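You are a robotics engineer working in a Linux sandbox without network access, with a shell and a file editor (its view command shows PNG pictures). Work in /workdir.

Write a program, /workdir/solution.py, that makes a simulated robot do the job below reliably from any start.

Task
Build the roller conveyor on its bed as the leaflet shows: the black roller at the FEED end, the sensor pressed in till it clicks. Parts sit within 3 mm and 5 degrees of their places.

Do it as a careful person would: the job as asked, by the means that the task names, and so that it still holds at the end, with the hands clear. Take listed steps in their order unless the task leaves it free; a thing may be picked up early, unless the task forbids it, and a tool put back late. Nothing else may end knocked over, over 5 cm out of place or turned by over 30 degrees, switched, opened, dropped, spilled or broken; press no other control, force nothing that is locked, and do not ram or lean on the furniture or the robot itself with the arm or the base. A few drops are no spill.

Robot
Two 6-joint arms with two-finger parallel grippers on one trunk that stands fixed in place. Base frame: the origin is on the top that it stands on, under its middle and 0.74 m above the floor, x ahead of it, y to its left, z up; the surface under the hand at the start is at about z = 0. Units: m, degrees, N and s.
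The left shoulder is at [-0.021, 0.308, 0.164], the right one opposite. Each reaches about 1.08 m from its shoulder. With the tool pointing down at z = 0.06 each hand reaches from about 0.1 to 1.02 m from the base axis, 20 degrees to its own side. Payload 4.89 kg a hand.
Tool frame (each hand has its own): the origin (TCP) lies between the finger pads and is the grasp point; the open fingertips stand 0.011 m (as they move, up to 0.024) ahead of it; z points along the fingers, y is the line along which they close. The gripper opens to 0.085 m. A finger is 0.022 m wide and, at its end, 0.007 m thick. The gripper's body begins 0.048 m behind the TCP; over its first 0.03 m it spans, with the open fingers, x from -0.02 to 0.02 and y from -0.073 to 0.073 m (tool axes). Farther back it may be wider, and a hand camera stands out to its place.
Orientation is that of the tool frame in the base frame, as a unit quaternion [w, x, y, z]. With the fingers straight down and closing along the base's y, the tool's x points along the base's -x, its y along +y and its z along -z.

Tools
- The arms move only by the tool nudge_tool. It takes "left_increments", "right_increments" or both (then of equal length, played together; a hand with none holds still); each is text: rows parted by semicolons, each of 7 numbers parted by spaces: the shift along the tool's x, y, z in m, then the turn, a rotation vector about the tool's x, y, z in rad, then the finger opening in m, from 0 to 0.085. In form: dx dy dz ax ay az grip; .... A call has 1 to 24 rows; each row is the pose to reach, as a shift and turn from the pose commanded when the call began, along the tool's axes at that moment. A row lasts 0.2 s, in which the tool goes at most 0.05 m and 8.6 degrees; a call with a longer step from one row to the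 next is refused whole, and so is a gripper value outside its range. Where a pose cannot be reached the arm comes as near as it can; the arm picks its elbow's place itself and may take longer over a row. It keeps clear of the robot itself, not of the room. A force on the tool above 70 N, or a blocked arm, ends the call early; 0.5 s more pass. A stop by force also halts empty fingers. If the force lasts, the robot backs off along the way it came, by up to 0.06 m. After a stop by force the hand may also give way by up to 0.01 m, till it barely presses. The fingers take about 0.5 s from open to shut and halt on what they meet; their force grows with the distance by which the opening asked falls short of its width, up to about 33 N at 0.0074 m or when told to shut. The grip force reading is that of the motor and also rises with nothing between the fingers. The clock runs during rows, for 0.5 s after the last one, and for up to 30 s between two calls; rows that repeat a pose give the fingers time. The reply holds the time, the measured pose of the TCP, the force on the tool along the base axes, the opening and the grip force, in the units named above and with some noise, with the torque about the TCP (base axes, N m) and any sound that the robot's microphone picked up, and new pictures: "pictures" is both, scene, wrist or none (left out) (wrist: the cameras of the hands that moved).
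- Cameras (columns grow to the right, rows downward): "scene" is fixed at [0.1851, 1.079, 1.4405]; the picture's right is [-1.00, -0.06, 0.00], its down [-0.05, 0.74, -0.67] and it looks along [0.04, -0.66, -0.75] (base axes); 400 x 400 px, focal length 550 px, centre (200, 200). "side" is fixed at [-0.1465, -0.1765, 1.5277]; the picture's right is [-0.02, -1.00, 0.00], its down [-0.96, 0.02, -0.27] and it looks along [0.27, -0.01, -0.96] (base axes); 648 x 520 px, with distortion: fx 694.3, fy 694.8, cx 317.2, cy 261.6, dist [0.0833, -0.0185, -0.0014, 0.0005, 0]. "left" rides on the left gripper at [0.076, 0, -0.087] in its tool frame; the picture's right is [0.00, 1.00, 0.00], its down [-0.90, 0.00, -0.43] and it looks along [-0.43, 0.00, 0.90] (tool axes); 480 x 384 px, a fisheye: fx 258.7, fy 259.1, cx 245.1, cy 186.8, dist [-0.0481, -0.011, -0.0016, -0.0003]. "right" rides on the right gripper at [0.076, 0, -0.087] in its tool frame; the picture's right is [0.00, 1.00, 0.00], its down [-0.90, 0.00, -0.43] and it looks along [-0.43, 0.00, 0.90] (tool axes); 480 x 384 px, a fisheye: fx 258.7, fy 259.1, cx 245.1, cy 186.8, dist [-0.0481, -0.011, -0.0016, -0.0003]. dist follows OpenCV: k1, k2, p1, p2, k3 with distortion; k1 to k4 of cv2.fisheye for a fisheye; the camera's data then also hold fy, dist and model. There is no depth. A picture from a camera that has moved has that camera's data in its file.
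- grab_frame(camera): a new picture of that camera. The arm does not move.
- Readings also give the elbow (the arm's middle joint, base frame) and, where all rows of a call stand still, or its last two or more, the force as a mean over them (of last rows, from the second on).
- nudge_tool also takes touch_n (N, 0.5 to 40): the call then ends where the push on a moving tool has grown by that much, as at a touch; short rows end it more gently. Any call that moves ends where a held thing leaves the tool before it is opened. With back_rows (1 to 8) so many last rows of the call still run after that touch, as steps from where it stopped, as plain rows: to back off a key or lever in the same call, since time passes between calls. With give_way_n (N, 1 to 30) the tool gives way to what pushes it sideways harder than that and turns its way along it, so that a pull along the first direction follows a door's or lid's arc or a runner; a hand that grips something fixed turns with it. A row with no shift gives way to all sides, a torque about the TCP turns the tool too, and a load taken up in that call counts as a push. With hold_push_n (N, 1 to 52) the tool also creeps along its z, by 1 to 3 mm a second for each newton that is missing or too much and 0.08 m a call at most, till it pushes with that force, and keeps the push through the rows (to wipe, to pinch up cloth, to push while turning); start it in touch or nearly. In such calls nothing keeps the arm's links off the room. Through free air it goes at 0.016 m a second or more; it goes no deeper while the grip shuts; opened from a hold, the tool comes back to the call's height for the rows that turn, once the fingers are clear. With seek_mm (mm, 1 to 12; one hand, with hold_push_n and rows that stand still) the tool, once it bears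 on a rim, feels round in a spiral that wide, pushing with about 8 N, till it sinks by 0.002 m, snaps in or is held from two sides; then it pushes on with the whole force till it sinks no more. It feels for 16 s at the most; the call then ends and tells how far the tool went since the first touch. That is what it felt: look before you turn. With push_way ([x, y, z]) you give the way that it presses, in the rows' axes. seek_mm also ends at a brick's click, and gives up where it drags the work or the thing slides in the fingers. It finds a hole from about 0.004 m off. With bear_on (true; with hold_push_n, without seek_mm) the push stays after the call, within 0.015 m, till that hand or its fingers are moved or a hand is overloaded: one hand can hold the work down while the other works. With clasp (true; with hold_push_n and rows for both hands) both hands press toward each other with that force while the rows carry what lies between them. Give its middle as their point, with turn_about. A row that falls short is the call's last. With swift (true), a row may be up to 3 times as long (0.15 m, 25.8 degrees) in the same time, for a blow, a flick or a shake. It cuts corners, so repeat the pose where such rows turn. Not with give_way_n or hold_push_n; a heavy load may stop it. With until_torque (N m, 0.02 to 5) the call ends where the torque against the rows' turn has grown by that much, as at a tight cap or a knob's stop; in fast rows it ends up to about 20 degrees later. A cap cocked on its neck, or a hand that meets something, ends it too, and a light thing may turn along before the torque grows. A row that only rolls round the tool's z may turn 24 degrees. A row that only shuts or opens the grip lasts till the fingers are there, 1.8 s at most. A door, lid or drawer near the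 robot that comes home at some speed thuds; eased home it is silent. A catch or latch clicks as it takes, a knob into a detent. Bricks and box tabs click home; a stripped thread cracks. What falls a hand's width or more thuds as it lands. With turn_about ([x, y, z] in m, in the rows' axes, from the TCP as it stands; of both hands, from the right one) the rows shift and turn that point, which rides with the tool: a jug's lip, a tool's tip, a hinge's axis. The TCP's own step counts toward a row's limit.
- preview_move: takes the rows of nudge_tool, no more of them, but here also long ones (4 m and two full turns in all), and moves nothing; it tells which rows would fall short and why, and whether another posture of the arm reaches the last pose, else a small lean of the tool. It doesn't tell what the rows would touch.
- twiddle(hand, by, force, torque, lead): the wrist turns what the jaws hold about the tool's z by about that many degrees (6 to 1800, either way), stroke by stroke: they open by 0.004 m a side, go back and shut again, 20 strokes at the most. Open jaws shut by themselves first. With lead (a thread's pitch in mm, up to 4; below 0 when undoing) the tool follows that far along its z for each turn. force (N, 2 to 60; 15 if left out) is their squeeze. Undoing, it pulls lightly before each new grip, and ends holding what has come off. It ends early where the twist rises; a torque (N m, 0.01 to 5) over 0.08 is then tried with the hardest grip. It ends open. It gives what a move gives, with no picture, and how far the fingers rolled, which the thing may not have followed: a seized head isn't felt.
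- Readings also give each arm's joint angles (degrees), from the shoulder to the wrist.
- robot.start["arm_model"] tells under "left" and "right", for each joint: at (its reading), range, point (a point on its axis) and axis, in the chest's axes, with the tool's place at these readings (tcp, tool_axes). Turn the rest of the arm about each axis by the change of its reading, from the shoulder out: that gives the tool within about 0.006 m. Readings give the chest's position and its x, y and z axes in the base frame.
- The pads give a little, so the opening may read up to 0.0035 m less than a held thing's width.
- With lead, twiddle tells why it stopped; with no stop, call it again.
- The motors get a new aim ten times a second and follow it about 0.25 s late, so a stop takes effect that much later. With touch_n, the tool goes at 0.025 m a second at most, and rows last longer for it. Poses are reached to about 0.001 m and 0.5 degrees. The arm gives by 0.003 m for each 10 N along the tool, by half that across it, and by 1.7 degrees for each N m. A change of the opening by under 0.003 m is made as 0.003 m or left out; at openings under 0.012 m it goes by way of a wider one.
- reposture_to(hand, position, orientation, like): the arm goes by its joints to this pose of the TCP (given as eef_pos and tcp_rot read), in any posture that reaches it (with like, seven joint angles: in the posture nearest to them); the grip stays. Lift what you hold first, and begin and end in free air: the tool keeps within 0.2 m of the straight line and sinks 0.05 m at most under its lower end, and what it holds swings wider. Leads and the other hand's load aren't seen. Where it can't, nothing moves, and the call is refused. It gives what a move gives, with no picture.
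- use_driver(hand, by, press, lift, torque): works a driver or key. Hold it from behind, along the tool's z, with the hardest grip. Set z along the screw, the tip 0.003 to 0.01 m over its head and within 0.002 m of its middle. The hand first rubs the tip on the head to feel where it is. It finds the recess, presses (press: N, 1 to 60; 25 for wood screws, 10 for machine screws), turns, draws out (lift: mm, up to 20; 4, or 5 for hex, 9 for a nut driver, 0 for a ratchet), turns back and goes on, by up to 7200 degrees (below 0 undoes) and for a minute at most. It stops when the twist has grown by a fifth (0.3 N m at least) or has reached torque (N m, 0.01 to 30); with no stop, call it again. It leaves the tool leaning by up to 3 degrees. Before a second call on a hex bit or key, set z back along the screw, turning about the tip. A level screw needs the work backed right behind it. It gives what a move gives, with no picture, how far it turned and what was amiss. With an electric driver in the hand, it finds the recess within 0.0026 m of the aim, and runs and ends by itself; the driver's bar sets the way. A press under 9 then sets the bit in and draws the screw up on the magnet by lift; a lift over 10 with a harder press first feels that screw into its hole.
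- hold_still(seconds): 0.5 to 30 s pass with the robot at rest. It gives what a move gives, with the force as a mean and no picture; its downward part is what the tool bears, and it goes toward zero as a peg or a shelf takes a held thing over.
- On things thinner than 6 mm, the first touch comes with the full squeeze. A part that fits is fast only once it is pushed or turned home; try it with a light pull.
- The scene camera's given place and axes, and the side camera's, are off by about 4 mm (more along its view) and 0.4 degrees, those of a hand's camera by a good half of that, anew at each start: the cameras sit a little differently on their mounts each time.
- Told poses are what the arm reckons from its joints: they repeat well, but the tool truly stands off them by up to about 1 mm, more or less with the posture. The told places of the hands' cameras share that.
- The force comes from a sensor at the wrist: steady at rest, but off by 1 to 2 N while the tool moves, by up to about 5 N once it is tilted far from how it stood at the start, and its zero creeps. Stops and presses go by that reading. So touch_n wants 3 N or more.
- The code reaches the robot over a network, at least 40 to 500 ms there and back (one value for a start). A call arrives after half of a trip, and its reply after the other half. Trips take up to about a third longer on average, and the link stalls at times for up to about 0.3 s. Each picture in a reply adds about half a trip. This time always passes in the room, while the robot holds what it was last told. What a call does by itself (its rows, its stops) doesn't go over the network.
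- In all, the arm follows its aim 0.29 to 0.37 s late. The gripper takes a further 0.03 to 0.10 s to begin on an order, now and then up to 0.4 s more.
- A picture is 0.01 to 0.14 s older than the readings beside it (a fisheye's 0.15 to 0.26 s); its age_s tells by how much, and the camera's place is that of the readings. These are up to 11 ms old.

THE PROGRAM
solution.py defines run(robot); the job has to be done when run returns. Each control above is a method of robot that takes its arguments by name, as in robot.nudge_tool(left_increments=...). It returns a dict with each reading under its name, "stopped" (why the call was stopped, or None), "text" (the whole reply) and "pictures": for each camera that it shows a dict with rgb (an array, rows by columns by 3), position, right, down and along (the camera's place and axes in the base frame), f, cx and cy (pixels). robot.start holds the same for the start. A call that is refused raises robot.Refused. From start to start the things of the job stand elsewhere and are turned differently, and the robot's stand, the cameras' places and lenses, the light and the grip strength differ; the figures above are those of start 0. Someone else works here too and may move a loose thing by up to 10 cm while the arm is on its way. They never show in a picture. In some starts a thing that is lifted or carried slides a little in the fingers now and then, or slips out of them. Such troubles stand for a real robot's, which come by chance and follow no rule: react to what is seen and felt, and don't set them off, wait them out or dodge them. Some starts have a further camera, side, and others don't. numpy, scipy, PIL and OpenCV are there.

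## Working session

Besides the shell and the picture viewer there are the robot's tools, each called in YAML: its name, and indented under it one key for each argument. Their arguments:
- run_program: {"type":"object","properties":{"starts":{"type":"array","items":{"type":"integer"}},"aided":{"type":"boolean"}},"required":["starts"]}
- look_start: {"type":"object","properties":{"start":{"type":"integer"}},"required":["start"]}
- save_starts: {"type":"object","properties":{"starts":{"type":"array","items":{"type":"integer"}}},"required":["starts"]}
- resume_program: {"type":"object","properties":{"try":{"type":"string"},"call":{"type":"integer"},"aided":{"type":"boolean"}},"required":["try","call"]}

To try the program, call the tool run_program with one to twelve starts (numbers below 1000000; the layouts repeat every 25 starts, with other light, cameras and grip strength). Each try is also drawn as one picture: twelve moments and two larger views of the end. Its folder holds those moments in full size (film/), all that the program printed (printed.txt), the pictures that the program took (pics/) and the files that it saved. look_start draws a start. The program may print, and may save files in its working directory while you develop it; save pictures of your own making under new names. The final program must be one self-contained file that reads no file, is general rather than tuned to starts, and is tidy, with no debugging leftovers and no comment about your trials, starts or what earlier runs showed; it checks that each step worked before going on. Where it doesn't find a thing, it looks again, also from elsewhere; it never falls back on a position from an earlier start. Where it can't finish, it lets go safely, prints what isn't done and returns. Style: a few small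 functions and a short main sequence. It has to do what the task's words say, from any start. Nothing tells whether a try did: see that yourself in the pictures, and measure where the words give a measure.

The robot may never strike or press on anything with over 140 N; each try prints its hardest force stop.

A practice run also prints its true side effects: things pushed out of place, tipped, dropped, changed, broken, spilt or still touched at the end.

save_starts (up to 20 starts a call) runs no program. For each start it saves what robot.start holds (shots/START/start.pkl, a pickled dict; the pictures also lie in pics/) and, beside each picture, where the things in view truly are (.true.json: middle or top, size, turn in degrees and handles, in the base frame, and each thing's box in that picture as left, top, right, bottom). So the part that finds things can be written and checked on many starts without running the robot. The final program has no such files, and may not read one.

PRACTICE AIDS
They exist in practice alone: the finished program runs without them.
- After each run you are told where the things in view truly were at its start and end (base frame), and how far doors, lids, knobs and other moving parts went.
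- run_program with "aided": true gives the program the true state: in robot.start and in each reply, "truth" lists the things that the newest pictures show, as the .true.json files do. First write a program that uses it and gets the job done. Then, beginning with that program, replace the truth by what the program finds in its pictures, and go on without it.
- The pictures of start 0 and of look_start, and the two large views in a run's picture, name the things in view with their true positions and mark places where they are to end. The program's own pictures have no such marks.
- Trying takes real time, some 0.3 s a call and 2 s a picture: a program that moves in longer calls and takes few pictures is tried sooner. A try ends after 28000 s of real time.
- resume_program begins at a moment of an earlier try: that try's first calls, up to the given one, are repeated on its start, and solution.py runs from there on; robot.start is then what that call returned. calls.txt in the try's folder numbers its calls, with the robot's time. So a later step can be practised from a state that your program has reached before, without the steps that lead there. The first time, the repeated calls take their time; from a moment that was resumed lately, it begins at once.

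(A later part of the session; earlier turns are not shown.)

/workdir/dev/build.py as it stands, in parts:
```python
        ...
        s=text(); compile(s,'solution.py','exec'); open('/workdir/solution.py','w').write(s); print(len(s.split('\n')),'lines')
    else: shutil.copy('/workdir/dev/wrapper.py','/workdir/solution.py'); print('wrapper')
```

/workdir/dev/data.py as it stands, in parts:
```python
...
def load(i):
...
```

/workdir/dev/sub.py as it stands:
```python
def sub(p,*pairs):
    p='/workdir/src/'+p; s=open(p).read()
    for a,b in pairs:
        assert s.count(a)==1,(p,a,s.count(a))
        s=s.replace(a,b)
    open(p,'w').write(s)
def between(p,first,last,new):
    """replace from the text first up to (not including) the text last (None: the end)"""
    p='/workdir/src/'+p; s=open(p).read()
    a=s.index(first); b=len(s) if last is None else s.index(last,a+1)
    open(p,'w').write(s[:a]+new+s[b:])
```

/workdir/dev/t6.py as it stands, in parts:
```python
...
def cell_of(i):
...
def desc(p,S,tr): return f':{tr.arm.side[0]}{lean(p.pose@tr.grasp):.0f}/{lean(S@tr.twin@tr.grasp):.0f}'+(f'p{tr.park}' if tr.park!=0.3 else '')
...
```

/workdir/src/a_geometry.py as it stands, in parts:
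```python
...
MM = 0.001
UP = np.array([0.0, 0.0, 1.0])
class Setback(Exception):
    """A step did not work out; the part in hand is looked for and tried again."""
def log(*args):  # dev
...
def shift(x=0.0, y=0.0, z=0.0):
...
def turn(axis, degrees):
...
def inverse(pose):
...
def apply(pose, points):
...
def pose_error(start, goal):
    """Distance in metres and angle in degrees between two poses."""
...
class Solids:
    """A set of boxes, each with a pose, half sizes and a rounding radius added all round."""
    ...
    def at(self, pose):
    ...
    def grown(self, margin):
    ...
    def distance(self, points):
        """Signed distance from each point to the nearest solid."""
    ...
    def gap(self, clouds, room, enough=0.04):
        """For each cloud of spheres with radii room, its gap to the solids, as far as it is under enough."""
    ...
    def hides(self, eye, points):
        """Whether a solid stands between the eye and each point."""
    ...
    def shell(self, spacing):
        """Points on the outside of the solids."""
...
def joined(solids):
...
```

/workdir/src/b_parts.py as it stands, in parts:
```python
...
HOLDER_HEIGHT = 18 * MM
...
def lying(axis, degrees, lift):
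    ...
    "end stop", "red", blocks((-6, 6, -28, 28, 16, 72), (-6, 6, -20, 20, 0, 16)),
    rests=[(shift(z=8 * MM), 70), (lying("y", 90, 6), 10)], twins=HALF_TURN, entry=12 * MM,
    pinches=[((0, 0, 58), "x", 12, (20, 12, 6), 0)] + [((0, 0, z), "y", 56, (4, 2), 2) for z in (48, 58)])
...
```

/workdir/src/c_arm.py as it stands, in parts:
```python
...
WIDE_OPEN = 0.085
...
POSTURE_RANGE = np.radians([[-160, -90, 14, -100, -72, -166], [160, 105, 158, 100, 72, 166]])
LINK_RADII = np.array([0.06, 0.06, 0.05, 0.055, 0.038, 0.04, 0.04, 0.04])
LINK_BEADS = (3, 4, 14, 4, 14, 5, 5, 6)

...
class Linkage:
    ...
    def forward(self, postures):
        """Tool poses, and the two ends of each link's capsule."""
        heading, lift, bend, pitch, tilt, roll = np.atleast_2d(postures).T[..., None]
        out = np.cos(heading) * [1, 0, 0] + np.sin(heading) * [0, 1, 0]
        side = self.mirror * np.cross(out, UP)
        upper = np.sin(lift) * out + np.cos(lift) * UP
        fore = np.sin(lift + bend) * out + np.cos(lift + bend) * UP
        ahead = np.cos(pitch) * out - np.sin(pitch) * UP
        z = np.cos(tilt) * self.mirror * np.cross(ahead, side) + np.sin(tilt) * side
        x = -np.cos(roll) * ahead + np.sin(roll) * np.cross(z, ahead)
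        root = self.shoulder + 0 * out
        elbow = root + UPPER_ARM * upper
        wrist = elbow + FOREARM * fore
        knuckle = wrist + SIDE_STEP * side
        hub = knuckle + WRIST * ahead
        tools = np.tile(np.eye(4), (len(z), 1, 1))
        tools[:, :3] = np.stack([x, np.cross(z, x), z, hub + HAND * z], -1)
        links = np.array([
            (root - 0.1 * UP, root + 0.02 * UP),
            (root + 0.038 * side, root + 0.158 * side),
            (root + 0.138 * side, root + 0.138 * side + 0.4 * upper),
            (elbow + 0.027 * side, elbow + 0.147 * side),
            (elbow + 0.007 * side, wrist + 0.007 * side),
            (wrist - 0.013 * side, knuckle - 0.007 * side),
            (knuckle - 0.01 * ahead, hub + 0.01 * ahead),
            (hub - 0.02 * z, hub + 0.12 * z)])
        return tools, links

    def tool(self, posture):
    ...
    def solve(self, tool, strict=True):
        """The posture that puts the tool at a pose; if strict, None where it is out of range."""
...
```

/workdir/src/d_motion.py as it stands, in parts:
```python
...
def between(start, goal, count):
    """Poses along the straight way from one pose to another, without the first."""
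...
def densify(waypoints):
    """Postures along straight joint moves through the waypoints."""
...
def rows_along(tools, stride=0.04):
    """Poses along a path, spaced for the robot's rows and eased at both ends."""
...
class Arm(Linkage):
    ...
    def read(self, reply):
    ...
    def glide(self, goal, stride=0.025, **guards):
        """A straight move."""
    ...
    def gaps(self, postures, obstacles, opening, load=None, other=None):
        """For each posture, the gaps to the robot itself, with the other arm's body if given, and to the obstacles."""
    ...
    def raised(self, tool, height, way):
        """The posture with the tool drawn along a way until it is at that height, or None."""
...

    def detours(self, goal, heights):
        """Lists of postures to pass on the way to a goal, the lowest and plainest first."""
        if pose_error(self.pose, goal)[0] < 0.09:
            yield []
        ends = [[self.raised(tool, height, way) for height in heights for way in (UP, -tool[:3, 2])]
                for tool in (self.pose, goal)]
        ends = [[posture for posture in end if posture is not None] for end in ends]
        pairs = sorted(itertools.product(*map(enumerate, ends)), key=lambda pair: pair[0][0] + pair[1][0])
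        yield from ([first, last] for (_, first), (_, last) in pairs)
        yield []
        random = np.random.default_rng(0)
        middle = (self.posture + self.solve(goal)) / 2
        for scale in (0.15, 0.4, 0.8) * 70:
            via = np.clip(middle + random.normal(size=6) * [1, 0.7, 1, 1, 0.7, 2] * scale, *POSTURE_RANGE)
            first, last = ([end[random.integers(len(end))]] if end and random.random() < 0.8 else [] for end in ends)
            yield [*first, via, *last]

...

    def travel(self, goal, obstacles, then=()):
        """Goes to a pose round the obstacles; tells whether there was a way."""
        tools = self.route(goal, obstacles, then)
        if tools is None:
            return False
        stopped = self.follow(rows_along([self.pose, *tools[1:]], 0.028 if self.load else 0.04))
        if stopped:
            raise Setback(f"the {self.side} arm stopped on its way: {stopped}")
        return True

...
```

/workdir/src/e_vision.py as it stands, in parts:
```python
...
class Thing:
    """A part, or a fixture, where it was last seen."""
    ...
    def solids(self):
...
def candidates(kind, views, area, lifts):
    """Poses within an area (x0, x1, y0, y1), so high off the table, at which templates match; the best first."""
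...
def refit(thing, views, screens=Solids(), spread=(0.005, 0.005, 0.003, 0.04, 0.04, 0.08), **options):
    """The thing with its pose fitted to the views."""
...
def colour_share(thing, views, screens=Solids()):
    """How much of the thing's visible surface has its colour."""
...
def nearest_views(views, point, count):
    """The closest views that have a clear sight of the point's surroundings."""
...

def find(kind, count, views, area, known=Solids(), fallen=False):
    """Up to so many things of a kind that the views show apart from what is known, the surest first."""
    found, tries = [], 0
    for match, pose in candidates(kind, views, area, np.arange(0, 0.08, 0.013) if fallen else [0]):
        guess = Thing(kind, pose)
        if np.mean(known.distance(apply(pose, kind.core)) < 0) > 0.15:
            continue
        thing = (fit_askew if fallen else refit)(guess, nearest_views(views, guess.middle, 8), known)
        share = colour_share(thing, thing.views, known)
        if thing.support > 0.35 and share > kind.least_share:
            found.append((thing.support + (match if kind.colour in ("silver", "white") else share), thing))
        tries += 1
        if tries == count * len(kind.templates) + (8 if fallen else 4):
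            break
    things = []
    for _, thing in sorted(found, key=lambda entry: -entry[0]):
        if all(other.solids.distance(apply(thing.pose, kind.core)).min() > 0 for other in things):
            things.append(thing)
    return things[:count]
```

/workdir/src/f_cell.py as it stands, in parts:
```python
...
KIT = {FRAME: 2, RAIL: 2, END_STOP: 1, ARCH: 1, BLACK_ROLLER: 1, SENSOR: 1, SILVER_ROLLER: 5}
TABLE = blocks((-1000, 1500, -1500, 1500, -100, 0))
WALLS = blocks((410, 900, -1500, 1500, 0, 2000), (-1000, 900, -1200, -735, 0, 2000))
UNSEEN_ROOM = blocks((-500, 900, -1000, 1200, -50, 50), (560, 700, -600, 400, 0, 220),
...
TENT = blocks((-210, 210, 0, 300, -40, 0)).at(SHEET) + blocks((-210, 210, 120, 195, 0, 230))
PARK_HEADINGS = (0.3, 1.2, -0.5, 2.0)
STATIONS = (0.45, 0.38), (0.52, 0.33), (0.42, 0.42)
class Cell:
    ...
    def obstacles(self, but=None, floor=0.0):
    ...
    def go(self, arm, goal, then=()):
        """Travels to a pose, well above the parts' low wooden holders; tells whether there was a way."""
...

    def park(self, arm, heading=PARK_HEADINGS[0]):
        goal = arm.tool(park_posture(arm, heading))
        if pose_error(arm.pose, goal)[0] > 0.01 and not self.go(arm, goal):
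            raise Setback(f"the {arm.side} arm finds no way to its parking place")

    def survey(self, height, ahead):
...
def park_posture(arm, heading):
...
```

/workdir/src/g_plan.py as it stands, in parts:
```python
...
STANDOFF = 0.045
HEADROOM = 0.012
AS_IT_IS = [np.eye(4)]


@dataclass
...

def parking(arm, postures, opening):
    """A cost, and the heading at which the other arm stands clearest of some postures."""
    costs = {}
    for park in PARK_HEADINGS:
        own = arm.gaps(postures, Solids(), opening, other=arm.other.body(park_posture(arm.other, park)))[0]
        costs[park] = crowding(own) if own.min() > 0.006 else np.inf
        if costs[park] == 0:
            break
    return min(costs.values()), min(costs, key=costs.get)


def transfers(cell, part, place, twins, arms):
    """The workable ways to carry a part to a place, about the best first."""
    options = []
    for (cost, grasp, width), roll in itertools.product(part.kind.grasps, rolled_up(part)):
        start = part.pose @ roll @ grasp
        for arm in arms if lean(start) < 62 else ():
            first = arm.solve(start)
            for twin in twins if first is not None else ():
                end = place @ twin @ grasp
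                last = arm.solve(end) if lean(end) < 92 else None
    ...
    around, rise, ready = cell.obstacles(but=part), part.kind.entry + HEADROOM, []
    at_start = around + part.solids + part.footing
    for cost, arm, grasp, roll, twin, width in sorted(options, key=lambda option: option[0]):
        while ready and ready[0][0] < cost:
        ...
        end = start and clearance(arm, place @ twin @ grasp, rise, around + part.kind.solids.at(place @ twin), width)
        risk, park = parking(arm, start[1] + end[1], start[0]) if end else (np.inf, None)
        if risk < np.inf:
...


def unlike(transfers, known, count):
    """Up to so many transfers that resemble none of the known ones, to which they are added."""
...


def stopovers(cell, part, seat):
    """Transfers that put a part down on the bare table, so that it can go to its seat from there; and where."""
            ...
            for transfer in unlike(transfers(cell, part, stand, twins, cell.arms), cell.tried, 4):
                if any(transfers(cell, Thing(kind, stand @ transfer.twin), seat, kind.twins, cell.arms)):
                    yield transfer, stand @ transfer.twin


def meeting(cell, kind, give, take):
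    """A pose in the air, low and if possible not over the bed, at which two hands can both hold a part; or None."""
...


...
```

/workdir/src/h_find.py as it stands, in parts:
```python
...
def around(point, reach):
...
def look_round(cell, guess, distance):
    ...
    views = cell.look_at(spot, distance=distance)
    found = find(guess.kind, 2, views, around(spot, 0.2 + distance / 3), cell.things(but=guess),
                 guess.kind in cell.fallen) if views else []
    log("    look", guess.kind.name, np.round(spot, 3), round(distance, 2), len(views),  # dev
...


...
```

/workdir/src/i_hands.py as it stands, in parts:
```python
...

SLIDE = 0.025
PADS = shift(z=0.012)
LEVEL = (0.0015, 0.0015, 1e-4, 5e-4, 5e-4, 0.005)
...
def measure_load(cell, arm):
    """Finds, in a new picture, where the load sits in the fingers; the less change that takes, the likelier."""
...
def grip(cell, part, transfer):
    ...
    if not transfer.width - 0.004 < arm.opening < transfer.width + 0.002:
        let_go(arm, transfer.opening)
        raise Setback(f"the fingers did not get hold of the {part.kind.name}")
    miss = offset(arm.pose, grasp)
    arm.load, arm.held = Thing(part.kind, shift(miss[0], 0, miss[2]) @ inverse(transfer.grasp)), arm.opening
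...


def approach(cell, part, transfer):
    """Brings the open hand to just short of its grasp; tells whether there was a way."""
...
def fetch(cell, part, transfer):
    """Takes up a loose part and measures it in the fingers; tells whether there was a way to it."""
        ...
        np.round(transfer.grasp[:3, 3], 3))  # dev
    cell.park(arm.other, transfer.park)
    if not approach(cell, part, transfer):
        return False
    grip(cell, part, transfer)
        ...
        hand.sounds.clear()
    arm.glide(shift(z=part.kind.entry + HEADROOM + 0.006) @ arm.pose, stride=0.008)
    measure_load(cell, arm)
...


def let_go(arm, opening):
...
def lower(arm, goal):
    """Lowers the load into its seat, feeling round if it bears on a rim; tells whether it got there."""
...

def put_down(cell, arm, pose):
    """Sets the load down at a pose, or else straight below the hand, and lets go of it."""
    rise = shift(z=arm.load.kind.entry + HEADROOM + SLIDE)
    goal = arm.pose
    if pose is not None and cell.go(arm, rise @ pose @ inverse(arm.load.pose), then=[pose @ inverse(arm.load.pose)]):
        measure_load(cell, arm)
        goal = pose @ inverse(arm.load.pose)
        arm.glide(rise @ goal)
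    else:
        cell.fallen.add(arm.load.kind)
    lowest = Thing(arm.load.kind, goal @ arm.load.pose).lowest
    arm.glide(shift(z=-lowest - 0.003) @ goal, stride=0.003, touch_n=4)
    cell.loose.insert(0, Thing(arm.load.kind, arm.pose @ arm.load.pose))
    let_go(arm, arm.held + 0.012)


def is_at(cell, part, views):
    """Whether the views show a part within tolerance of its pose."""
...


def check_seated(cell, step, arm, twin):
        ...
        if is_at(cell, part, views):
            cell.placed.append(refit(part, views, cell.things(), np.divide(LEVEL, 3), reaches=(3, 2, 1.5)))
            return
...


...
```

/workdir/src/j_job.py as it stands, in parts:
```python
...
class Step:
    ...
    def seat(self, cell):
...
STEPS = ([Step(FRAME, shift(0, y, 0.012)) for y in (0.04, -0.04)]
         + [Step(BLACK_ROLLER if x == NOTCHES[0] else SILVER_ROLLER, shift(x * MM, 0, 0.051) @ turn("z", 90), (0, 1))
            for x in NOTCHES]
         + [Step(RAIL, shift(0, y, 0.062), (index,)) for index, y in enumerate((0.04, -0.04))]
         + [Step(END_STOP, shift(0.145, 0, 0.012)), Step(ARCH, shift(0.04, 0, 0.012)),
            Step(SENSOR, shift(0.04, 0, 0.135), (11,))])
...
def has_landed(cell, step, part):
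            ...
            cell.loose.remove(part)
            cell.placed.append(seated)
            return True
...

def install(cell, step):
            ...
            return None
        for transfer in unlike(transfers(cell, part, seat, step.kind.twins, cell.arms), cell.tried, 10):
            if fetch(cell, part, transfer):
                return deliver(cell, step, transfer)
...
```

```bash
cd /workdir && cat > /tmp/e.py <<'EOF'
import sys; sys.path.insert(0,'/workdir/dev')
from sub import *
sub('c_arm.py',
 ('LINK_RADII = np.array([0.06, 0.06, 0.05, 0.055,','LINK_RADII = np.array([0.06, 0.06, 0.05, 0.06,'),
 ('LINK_BEADS = (3, 4, 14, 4,','LINK_BEADS = (3, 4, 14, 6,'),
 ('(elbow + 0.027 * side, elbow + 0.147 * side),','(elbow - 0.012 * side, elbow + 0.147 * side),'))
between('d_motion.py','    def detours(self','    def travel(self','''    def detours(self, start, end, heights):
        """Lists of postures to pass on the way from one to another, the lowest and plainest first."""
        tools = self.forward([start, end])[0]
        if pose_error(*tools)[0] < 0.09:
            yield []
        ends = [[self.raised(tool, height, way) for height in heights for way in (UP, -tool[:3, 2])] for tool in tools]
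        ends = [[posture for posture in above if posture is not None] for above in ends]
        pairs = sorted(itertools.product(*map(enumerate, ends)), key=lambda pair: pair[0][0] + pair[1][0])
        yield from ([first, last] for (_, first), (_, last) in pairs)
        yield []
        random = np.random.default_rng(0)
        for scale in (0.15, 0.4, 0.8) * 70:
            via = np.clip((start + end) / 2 + random.normal(size=6) * [1, 0.7, 1, 1, 0.7, 2] * scale, *POSTURE_RANGE)
            first, last = ([above[random.integers(len(above))]] if above and random.random() < 0.8 else []
                           for above in ends)
            yield [*first, via, *last]

    def paths(self, start, end, obstacles, opening, load, other):
        """Tool poses along clear ways between two postures; the margin asked for shrinks toward the ends."""
        if start is None or end is None:
            return
        own, free = self.gaps([start, end], obstacles, opening, load, other)
        if own[1] < 0.003 or free[1] < 0.004:
            log("    route: goal blocked", own[1], free[1])  # dev
            return
        heights = np.array([0.18, 0.28])
        if load is not None:
            hanging = max(-(load.shell(0.1) @ tool[2, :3]).min() for tool in self.forward([start, end])[0])
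            heights = np.array([0.075, 0.11, 0.15, 0.25]) + max(hanging, 0.025)
        for vias in self.detours(start, end, heights):
            path = densify([start, *vias, end])
            tools = self.forward(path)[0]
            from_ends = [np.linalg.norm(tools[:, :2, 3] - tools[k, :2, 3], axis=1) * 0.25 - 0.004 for k in (0, -1)]
            needs = [np.minimum(np.minimum(gap[0] + from_ends[0], gap[1] + from_ends[1]), 0.022) for gap in (own, free)]
            if all(np.all(gap >= need[::stride]) for stride in (5, 1) for gap, need in
                   zip(self.gaps(path[::stride], obstacles, opening, load, other), needs)):
                yield list(tools)
        log("    route: none", own, free, np.degrees(start).round(), np.degrees(end).round())  # dev

    def route(self, goal, obstacles, then=()):
        """A clear way to a goal that the robot would follow, and on to the poses in then; or None."""
        paths = self.paths(self.posture, self.solve(goal), obstacles, self.opening,
                           self.load and self.load.solids, self.other.body())
        for tools in itertools.islice(paths, 5):
            objection = self.objection([*rows_along(tools, 0.1), *then])
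            if objection is None:
                return tools
            if "no clear posture" in objection:
                break
        return None

''')
sub('b_parts.py',
 ('rests=[(shift(z=8 * MM), 70), (lying("y", 90, 6), 10)], twins','rests=[(shift(z=8 * MM), 70), (lying("x", 90, 28), 54), (lying("y", 90, 6), 10)],\n    twins'))
between('e_vision.py','def find(kind',None,'''def is_known(thing, known, kin):
    """Whether it lies in known solids, or in each view right in front of a part of its kind."""
    points = apply(thing.pose, thing.kind.core)
    eyes = [view.pose[:3, 3] for view in thing.views]
    return (np.mean(known.distance(points) < 0) > 0.15
            or all(kin.hides(eye, eye + 3 * (points - eye)).mean() > 0.7 for eye in eyes))


def find(kind, count, views, area, known=Solids(), kin=Solids(), fallen=False):
    """Up to so many things of a kind that the views show apart from what is known, the surest first."""
    found, tries = [], 0
    for match, pose in candidates(kind, views, area, np.arange(0, 0.08, 0.013) if fallen else [0]):
        guess = Thing(kind, pose)
        guess.views = nearest_views(views, guess.middle, 8)
        if is_known(guess, known, kin):
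            continue
        thing = (fit_askew if fallen else refit)(guess, guess.views, known)
        share = colour_share(thing, thing.views, known)
        if thing.support > 0.35 and share > kind.least_share and not is_known(thing, known, kin):
            found.append((thing.support + (match if kind.colour in ("silver", "white") else share), thing))
        tries += 1
        if tries == count * len(kind.templates) + (8 if fallen else 4):
            break
    things = []
    for _, thing in sorted(found, key=lambda entry: -entry[0]):
        if all(other.solids.distance(apply(thing.pose, kind.core)).min() > 0 for other in things):
            things.append(thing)
    return things[:count]
''')
sub('f_cell.py',
 ('(-1000, 900, -1200, -735, 0, 2000))','(-1000, 900, -1200, -730, 0, 2000))'),
 ('PARK_HEADINGS = (0.3, 1.2, -0.5, 2.0)','PARK_HEADINGS = (0.3, 1.2, 0.7, -0.5, 2.0)'),
 ('''    def park(self, arm, heading=PARK_HEADINGS[0]):
        goal = arm.tool(park_posture(arm, heading))
        if pose_error(arm.pose, goal)[0] > 0.01 and not self.go(arm, goal):
            raise Setback(f"the {arm.side} arm finds no way to its parking place")
''','''    def settle(self, part):
        """Counts a part as placed; once all of its kind are, any that still seem loose were mistaken."""
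        self.placed.append(part)
        if sum(other.kind is part.kind for other in self.placed) == KIT[part.kind]:
            self.loose = [other for other in self.loose if other.kind is not part.kind]

    def parks(self, arm):
        """The headings at which there is room to park an arm, each with its body there."""
        postures = [park_posture(arm, heading) for heading in PARK_HEADINGS]
        free = arm.gaps(postures, self.obstacles(), WIDE_OPEN)[1]
        return {heading: arm.body(posture) for heading, posture, gap in zip(PARK_HEADINGS, postures, free) if gap > 0.01}

    def park(self, arm, heading=PARK_HEADINGS[0]):
        """Takes an arm up and out of the way; tells whether there was a way."""
        goal = arm.tool(park_posture(arm, heading))
        return pose_error(arm.pose, goal)[0] < 0.01 or self.go(arm, goal)
'''))
sub('g_plan.py',
 ('''def parking(arm, postures, opening):
    """A cost, and the heading at which the other arm stands clearest of some postures."""
    costs = {}
    for park in PARK_HEADINGS:
        own = arm.gaps(postures, Solids(), opening, other=arm.other.body(park_posture(arm.other, park)))[0]
''','''def parking(arm, postures, opening, parks):
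    """A cost, and the heading at which the other arm stands clearest of some postures."""
    costs = {None: np.inf}
    for park, body in parks.items():
        own = arm.gaps(postures, Solids(), opening, other=body)[0]
'''),
 ('''    at_start = around + part.solids + part.footing
''','''    at_start, parks = around + part.solids + part.footing, {arm: cell.parks(arm.other) for arm in arms}
'''),
 ('parking(arm, start[1] + end[1], start[0]) if','parking(arm, start[1] + end[1], start[0], parks[arm]) if'),
 ('''def unlike(transfers''','''def passable(cell, part, place, transfer):
    """Whether the part, once lifted, has a clear way to above its new place."""
    arm, rise = transfer.arm, part.kind.entry + HEADROOM
    return any(arm.paths(arm.solve(shift(z=rise + LIFT) @ part.pose @ transfer.grasp),
                         arm.solve(shift(z=rise + SLIDE) @ place @ transfer.twin @ transfer.grasp),
                         cell.obstacles(but=part, floor=HOLDER_HEIGHT), transfer.width,
                         part.kind.solids.at(inverse(transfer.grasp)),
                         arm.other.body(park_posture(arm.other, transfer.park))))


def unlike(transfers'''),
 ('HEADROOM = 0.012\n','HEADROOM = 0.012\nLIFT = 0.006    # more headroom after a pick\nSLIDE = 0.025   # and over a seat, as a part may have slid in the fingers\n'),
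 ('''                if any(transfers(cell, Thing(kind, stand @ transfer.twin), seat, kind.twins, cell.arms)):
''','''                onward = transfers(cell, Thing(kind, stand @ transfer.twin), seat, kind.twins, cell.arms)
                if any(onward) and passable(cell, part, stand, transfer):
'''))
sub('h_find.py',
 ('''    found = find(guess.kind, 2, views, around(spot, 0.2 + distance / 3), cell.things(but=guess),
''','''    kin = joined(part.solids for part in cell.placed + cell.loose if part.kind is guess.kind and part is not guess)
    found = find(guess.kind, 2, views, around(spot, 0.2 + distance / 3), cell.things(but=guess), kin.grown(MM),
'''))
sub('i_hands.py',
 ('SLIDE = 0.025\n',''),
 ('''    cell.park(arm.other, transfer.park)
    if not approach(cell, part, transfer):
''','''    if not cell.park(arm.other, transfer.park) or not approach(cell, part, transfer):
'''),
 ('HEADROOM + 0.006)','HEADROOM + LIFT)'),
 ('''        let_go(arm, transfer.opening)
        raise''','''        let_go(arm, transfer.opening)
        cell.fallen.add(part.kind)
        raise'''),
 ('cell.placed.append(refit(','cell.settle(refit('))
between('i_hands.py','def put_down(','def is_at(','''def put_down(cell, arm, pose):
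    """Sets the load down at a pose, or else straight below the hand, and lets go of it."""
    kind = arm.load.kind
    goal = pose is not None and pose @ inverse(arm.load.pose)
    if pose is not None and cell.go(arm, shift(z=kind.entry + HEADROOM + SLIDE) @ goal, then=[goal]):
        measure_load(cell, arm)
        lower(arm, pose @ inverse(arm.load.pose))
    else:
        arm.glide(shift(z=-Thing(kind, arm.pose @ arm.load.pose).lowest - 0.003) @ arm.pose, stride=0.003, touch_n=4)
    cell.fallen.add(kind)
    cell.loose.insert(0, Thing(kind, arm.pose @ arm.load.pose))
    let_go(arm, arm.held + 0.012)


''')
sub('j_job.py',
 ('cell.placed.append(seated)','cell.settle(seated)'),
 ('''cell.tried, 10):
            if fetch(cell, part, transfer):''','''cell.tried, 16):
            if passable(cell, part, seat, transfer) and fetch(cell, part, transfer):'''))
EOF
python /tmp/e.py && cat dev/t6.py
```

```text
# planner on the true layouts
from data import *
from j_job import *
from truth import truth
from mock import Mock
import os,time; os.chdir('/workdir')
def cell_of(i):
    T=truth(i)
    if i in STARTS: T=load(i)[2]
    N={t['name']:t for t in T}
    if 'conveyor bed' not in N or 'leaflet' not in N: return None
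    c=Cell(Mock(i)); c.bed=Thing(*true_pose(N['conveyor bed'])); L=N['leaflet']
    c.leaflet=Thing(LEAFLET,shift(*L['centre'][:2])@turn('z',L['yaw'])@shift(0,-0.096))
    for t in T:
        k,p=true_pose(t)
        if t['name']=='sensor arch' and t['tilt']>60: p=shift(*t['centre'])@turn('z',t['yaw'])@turn('y',86)@shift(z=-.058)
        if k and k is not BED: c.loose.append(Thing(k,p))
    c.bare_spots=[part.middle for part in c.loose if part.kind in (SENSOR, RAIL)]
    return c
def desc(p,S,tr): return f':{tr.arm.side[0]}{lean(p.pose@tr.grasp):.0f}/{lean(S@tr.twin@tr.grasp):.0f}'+(f'p{tr.park}' if tr.park!=0.3 else '')
if __name__=='__main__':
  for i in [int(a) for a in sys.argv[1:]] or range(25):
    c=cell_of(i)
    if not c: print(i,'incomplete'); continue
    out=[]; t0=time.time()
    for st in STEPS:
        k=st.kind; S=st.seat(c); P=[t for t in c.loose if t.kind is k]
        if not P: out.append(k.name[:3]+'?')
        else:
            p=P[0]; tr=next(transfers(c,p,S,k.twins,c.arms),None)
            if tr: out.append(k.name[:3]+desc(p,S,tr))
            else:
                c.tried=[]; so=next(stopovers(c,p,S),None); out.append(k.name[:3]+f':NONE{p.pose[:2,3]}'+(f' stop{so[1][:3,3].round(2)}'+desc(p,so[1]@inverse(so[0].twin),so[0]) if so else ''))
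            c.loose.remove(p)
        c.placed.append(Thing(k,S))
    print(i,f'{time.time()-t0:.0f}s',*out,flush=True)
```

```bash
cd /workdir/dev && python - <<'EOF'
s=open('t6.py').read()
s=s.replace("tr=next(transfers(c,p,S,k.twins,c.arms),None)","kn=[]; tr=next((t for t in unlike(transfers(c,p,S,k.twins,c.arms),kn,16) if passable(c,p,S,t)),None)")
s=s.replace("out.append(k.name[:3]+desc(p,S,tr))","out.append(k.name[:3]+desc(p,S,tr)+(f'#{len(kn)}' if len(kn)>1 else ''))")
open('t6.py','w').write(s)
EOF
export OMP_NUM_THREADS=1 OPENBLAS_NUM_THREADS=1
(python t6.py 0 1 2 3 4 5 6 7 8 9 10 11 12 | grep -v route: > /tmp/a.txt) & (python t6.py 13 14 15 16 17 18 19 20 21 22 23 24 | grep -v route: > /tmp/b.txt); wait; cat /tmp/a.txt /tmp/b.txt
```

```text
0 8s sid:r0/0 sid:r0/0 bla:r0/0 sil:r0/0 sil:r0/0 sil:r0/0 sil:r0/0p1.2 sil:r0/0 gui:r30/30 gui:r0/0 end:r0/0 sen:r0/0 sen:l15/75
1 44s sid:r0/0 sid:r0/0 bla:r0/0p2.0 sil:r0/0p2.0 sil:r0/0 sil:l30/0 sil:r0/0 sil:r0/0p2.0 gui:l30/30p-0.5 gui:l0/0 end:r0/0 sen:l0/0 sen:l15/75
2 incomplete
3 36s sid:r0/0 sid:r0/0 bla:r0/0p2.0 sil:r0/0p2.0 sil:r0/0p1.2 sil:l15/15 sil:r15/15 sil:r0/0p2.0 gui:l0/0 gui:l0/0 end:l0/0 sen:r11/75#2 sen:l15/75
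4 incomplete
5 incomplete
6 10s sid:r0/0 sid:r0/0 bla:r0/0p2.0 sil:r0/0p2.0 sil:l0/0 sil:l0/0 sil:r0/0 sil:r0/0p2.0 gui:l0/0 gui:r30/30 end:r0/0 sen:l0/0 sen:r0/90
7 incomplete
8 85s sid:r0/0 sid:r0/0 bla:r15/15 sil:l30/30 sil:r15/0p2.0 sil:l30/30 sil:l30/30 sil:l30/30#2 gui:l30/30p-0.5#7 gui:l0/0 end:l0/0 sen:l0/0 sen:l15/75
9 incomplete
10 incomplete
11 incomplete
12 85s sid:r0/0 sid:r0/0 bla:l15/15 sil:l30/30 sil:r0/0p2.0 sil:l0/0 sil:l33/30#3 sil:l15/15#3 gui:r15/15#4 gui:r0/0 end:l0/0 sen:l0/0 sen:l15/75
13 incomplete
14 50s sid:r0/0 sid:r0/0 bla:r15/15 sil:r0/0p2.0 sil:r0/0p2.0 sil:l30/0 sil:r15/15 sil:r15/15 gui:r15/15#5 gui:l15/15p-0.5 end:l0/0 sen:l0/0 sen:l15/75
15 8s sid:r0/0 sid:r0/0 bla:r0/0 sil:r0/0 sil:l0/0 sil:r0/0p2.0 sil:r0/0p1.2 sil:r0/0 gui:r15/15 gui:r15/15 end:r0/0 sen:r0/0 sen:l15/75
16 34s sid:r0/0 sid:r0/0 bla:r15/15 sil:r21/15p-0.5 sil:r0/0p2.0 sil:l15/15 sil:l15/15 sil:l15/15#3 gui:r15/15 gui:l15/15p-0.5 end:r0/0 sen:l0/0 sen:l15/75
17 47s sid:r0/0 sid:r0/0 bla:l15/15 sil:r15/15 sil:r15/0p2.0 sil:l0/0 sil:l15/15 sil:l15/15 gui:r30/30#9 gui:l0/0 end:l0/0 sen:l0/0 sen:l15/75
18 incomplete
19 64s sid:r0/0 sid:r0/0 bla:l15/15 sil:r15/15 sil:r15/15p2.0 sil:l15/0 sil:l15/15 sil:l15/15#3 gui:r30/30#5 gui:r0/0#5 end:l0/0 sen:l0/0 sen:l15/75
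20 incomplete
21 117s sid:r0/0 sid:r0/0 bla:l15/15 sil:r15/15p2.0 sil:r0/0p2.0 sil:l30/0 sil:l30/30#4 sil:r15/15 gui:r15/15#2 gui:r15/15 end:r0/0 sen:l0/0 sen:NONE[0.409 0.213]
22 incomplete
23 incomplete
24 incomplete
```

```bash
cd /workdir/dev && cat > t25.py <<'EOF'
from t6 import *
import a_geometry,d_motion
d_motion.log=lambda *a:None
for i in map(int,sys.argv[1:]):
    c=cell_of(i)
    for st in STEPS[:-1]: c.placed.append(Thing(st.kind,st.seat(c)))
    p=[t for t in c.loose if t.kind is SENSOR][0]; c.loose=[p]; S=STEPS[-1].seat(c); out=[]; P0=p.pose; t0=time.time()
    for yaw in range(0,360,45):
        p.pose=shift(*P0[:3,3])@turn('z',yaw)@turn('y',90); kn=[]
        tr=next((t for t in unlike(transfers(c,p,S,SENSOR.twins,c.arms),kn,16) if passable(c,p,S,t)),None)
        if tr: out.append(f'{yaw}'+desc(p,S,tr)+(f'#{len(kn)}' if len(kn)>1 else ''))
        else:
            c.tried=[]; so=next(stopovers(c,p,S),None); out.append(f'{yaw}:NONE({len(kn)})'+(f' stop{so[1][:3,3].round(2)}'+desc(p,so[1]@inverse(so[0].twin),so[0]) if so else ''))
    print(i,f'{time.time()-t0:.0f}s',P0[:2,3],c.bed.pose[:2,3],*out,flush=True)
EOF
export OMP_NUM_THREADS=1 OPENBLAS_NUM_THREADS=1
(timeout 500 python t25.py 21 0 1 3 6 > /tmp/a.txt) & (timeout 500 python t25.py 8 12 14 15 16 17 19 > /tmp/b.txt); wait; cat /tmp/a.txt /tmp/b.txt
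```

```text
21 47s [0.409 0.213] [0.26 0.05] 0:NONE(0) stop[ 0.09 -0.21  0.01]:r15/15 45:l15/75 90:l15/75 135:l15/75 180:l15/75 225:r15/75 270:r15/75 315:r0/90
0 5s [ 0.367 -0.03 ] [ 0.31 -0.25] 0:l15/75 45:l15/75 90:l15/75 135:r15/75 180:l15/75 225:l15/75 270:l15/75 315:l15/75
1 5s [0.367 0.17 ] [ 0.31 -0.05] 0:l15/75 45:l15/75 90:l15/75 135:r15/75 180:r15/75 225:r15/75 270:l15/75 315:l15/75
3 5s [0.435 0.222] [ 0.31 -0.05] 0:l15/75 45:l15/75 90:l15/75 135:l15/75 180:r15/75 225:r15/75 270:r15/75 315:l15/75
6 131s [0.549 0.136] [ 0.31 -0.05] 0:NONE(0) stop[0.55 0.14 0.01]:l45/45 45:l30/60 90:l15/75 135:l15/75 180:r45/45 225:NONE(0) stop[0.55 0.14 0.01]:l30/30 270:r0/90 315:NONE(0) stop[0.55 0.14 0.01]:r15/15
8 73s [0.496 0.312] [0.31 0.1 ] 0:NONE(0) stop[ 0.28 -0.26  0.01]:l0/0 45:NONE(0) stop[ 0.28 -0.26  0.01]:l0/0 90:l30/60 135:l15/75 180:l15/75 225:l15/75 270:NONE(0) stop[ 0.28 -0.26  0.01]:l30/30 315:r15/75
12 137s [0.489 0.295] [0.31 0.05] 0:NONE(0) stop[0.15 0.03 0.01]:l15/15 45:NONE(0) stop[0.15 0.03 0.01]:l15/15 90:l15/75 135:l15/75 180:l15/75 225:l15/75 270:NONE(0) stop[0.15 0.03 0.01]:l15/15 315:NONE(1) stop[0.15 0.03 0.01]:l15/15
14 7s [0.439 0.246] [0.31 0.05] 0:l30/60 45:l15/75 90:l15/75 135:l15/75 180:l15/75 225:l15/75 270:l15/75 315:l15/75
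15 5s [ 0.395 -0.022] [ 0.31 -0.25] 0:l15/75 45:l15/75 90:l15/75 135:r15/75 180:l15/75 225:l15/75 270:l15/75 315:l15/75
16 41s [0.446 0.212] [0.31 0.05] 0:r0/90 45:NONE(0) stop[0.45 0.21 0.01]:l0/0 90:l15/75 135:l15/75 180:l15/75 225:l15/75 270:l15/75 315:r0/90
17 112s [0.471 0.274] [0.31 0.05] 0:NONE(1) stop[0.47 0.27 0.01]:l0/0 45:l45/45 90:l15/75 135:l15/75 180:l15/75 225:l15/75 270:NONE(1) stop[0.47 0.27 0.01]:l0/0 315:NONE(1) stop[0.47 0.27 0.01]:l0/0
19 5s [0.345 0.307] [0.26 0.1 ] 0:l45/45 45:l15/75 90:l15/75 135:r15/75 180:r15/75p2.0 225:l15/75 270:l15/75 315:l15/75
```

```bash
cd /workdir/dev && cat > /tmp/t.py <<'EOF'
import sys; sys.path.insert(0,'/workdir/dev')
from t6 import *
np.set_printoptions(precision=3,suppress=True)
c=cell_of(21)
for st in STEPS[:-1]: c.placed.append(Thing(st.kind,st.seat(c)))
p=[t for t in c.loose if t.kind is SENSOR][0]; print([t.kind.name for t in c.loose]); c.loose=[p]; S=STEPS[-1].seat(c); print(p.pose, c.bare_spots)
kn=[]; print([desc(p,S,t) for t in unlike(transfers(c,p,S,SENSOR.twins,c.arms),kn,16)])
for so in stopovers(c,p,S): print(so[1][:3,3],desc(p,so[1]@inverse(so[0].twin),so[0])); break
print(len(c.tried))
EOF
python /tmp/t.py 2>&1 | tail -30
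```

```text
['side frame', 'guide rail', 'side frame', 'guide rail', 'black roller', 'silver roller', 'silver roller', 'silver roller', 'silver roller', 'silver roller', 'sensor arch', 'end stop', 'sensor']
[[ 0.    -0.731  0.682  0.409]
 [ 0.     0.682  0.731  0.213]
 [-1.     0.     0.     0.012]
 [ 0.     0.     0.     1.   ]] [array([-0.018, -0.178,  0.008]), array([ 0.094, -0.213,  0.008]), array([0.409, 0.213, 0.012])]
[]
    route: goal blocked 0.04 0.0039
    route: none [0.04  0.023] [0.008 0.027] [ -20.    5.  138.   -6.  -14. -114.] [-90.  29.  95.   8. -13. -59.]
8
```

```bash
cd /workdir && cat > /tmp/e.py <<'EOF'
import sys; sys.path.insert(0,'/workdir/dev')
from sub import *
between('g_plan.py','def stopovers(','def meeting(','''def ways(cell, part, place, tried):
    """The transfers to a place that differ from those tried, and for which the way is clear."""
    options = unlike(transfers(cell, part, place, part.kind.twins, cell.arms), tried, 16)
    return (transfer for transfer in options if passable(cell, part, place, transfer))


def stopovers(cell, part, seat):
    """Transfers that put a part down on the bare table, so that it can go to its seat from there; and where."""
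    kind = part.kind
    spots = [spot for spot in cell.bare_spots if cell.things(but=part).distance(spot) > kind.length / 2 + 0.03]
    for (rest, _), yaw, spot in itertools.product(kind.rests[::-1], (180, 135, 225, 90, 270, 45, 315, 0), spots):
        turned = Thing(kind, turn("z", yaw) @ rest)
        stand = shift(*(spot - turned.middle)[:2], -turned.lowest) @ turned.pose
        if any(ways(cell, Thing(kind, stand), seat, [])):
            yield from ((transfer, stand @ transfer.twin) for transfer in ways(cell, part, stand, []))


''')
sub('j_job.py',
 ('''        for transfer in unlike(transfers(cell, part, seat, step.kind.twins, cell.arms), cell.tried, 16):
            if passable(cell, part, seat, transfer) and fetch(cell, part, transfer):''','''        for transfer in ways(cell, part, seat, cell.tried):
            if fetch(cell, part, transfer):'''))
EOF
python /tmp/e.py && cd dev && python /tmp/t.py 2>&1 | tail -5; export OMP_NUM_THREADS=1 OPENBLAS_NUM_THREADS=1
(timeout 500 python t25.py 6 17 > /tmp/a.txt) & (timeout 500 python t25.py 8 12 > /tmp/b.txt); wait; cat /tmp/a.txt /tmp/b.txt
```

```text
    route: none [0.018 0.04 ] [0.008 0.037] [-66.  64.  40.  58.  18.  11.] [-62.  -6. 126. -15. -26.  58.]
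    route: none [0.018 0.04 ] [0.008 0.037] [-66.  64.  40.  58.  18.  11.] [-31. -18. 135. -17.  25. -55.]
    route: none [0.018 0.04 ] [0.008 0.037] [-66.  64.  40.  58.  18.  11.] [ -36.    7.  102.   25.   17. -148.]
[-0.018 -0.178  0.012] :r15/15
0
6 251s [0.549 0.136] [ 0.31 -0.05] 0:NONE(0) stop[0.55 0.14 0.01]:l45/45 45:l30/60 90:l15/75 135:l15/75 180:r45/45 225:NONE(0) stop[0.55 0.14 0.01]:l30/30 270:r0/90 315:NONE(0) stop[0.55 0.14 0.01]:l15/15
17 77s [0.471 0.274] [0.31 0.05] 0:NONE(1) stop[ 0.29 -0.28  0.01]:l0/0 45:l45/45 90:l15/75 135:l15/75 180:l15/75 225:l15/75 270:NONE(1) stop[ 0.29 -0.28  0.01]:l0/0 315:NONE(1) stop[ 0.29 -0.28  0.01]:l0/0
8 47s [0.496 0.312] [0.31 0.1 ] 0:NONE(0) stop[ 0.28 -0.26  0.01]:l0/0 45:NONE(0) stop[ 0.28 -0.26  0.01]:l0/0 90:l30/60 135:l15/75 180:l15/75 225:l15/75 270:NONE(0) stop[ 0.28 -0.26  0.01]:l30/30 315:r15/75
12 78s [0.489 0.295] [0.31 0.05] 0:NONE(0) stop[0.15 0.03 0.01]:r15/15 45:NONE(0) stop[0.15 0.03 0.01]:l15/15 90:l15/75 135:l15/75 180:l15/75 225:l15/75 270:NONE(0) stop[0.15 0.03 0.01]:l15/15 315:NONE(1) stop[0.15 0.03 0.01]:l15/15
```

```bash
cd /workdir && cat > /tmp/e.py <<'EOF'
import sys; sys.path.insert(0,'/workdir/dev')
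from sub import *
sub('g_plan.py',
 ('''    for (rest, _), yaw, spot in itertools''','''    spots.sort(key=lambda spot: np.linalg.norm(spot - cell.bed.middle - [0.07, 0, 0]))
    for (rest, _), yaw, spot in itertools'''))
EOF
python /tmp/e.py
```

```text
(no output)
```

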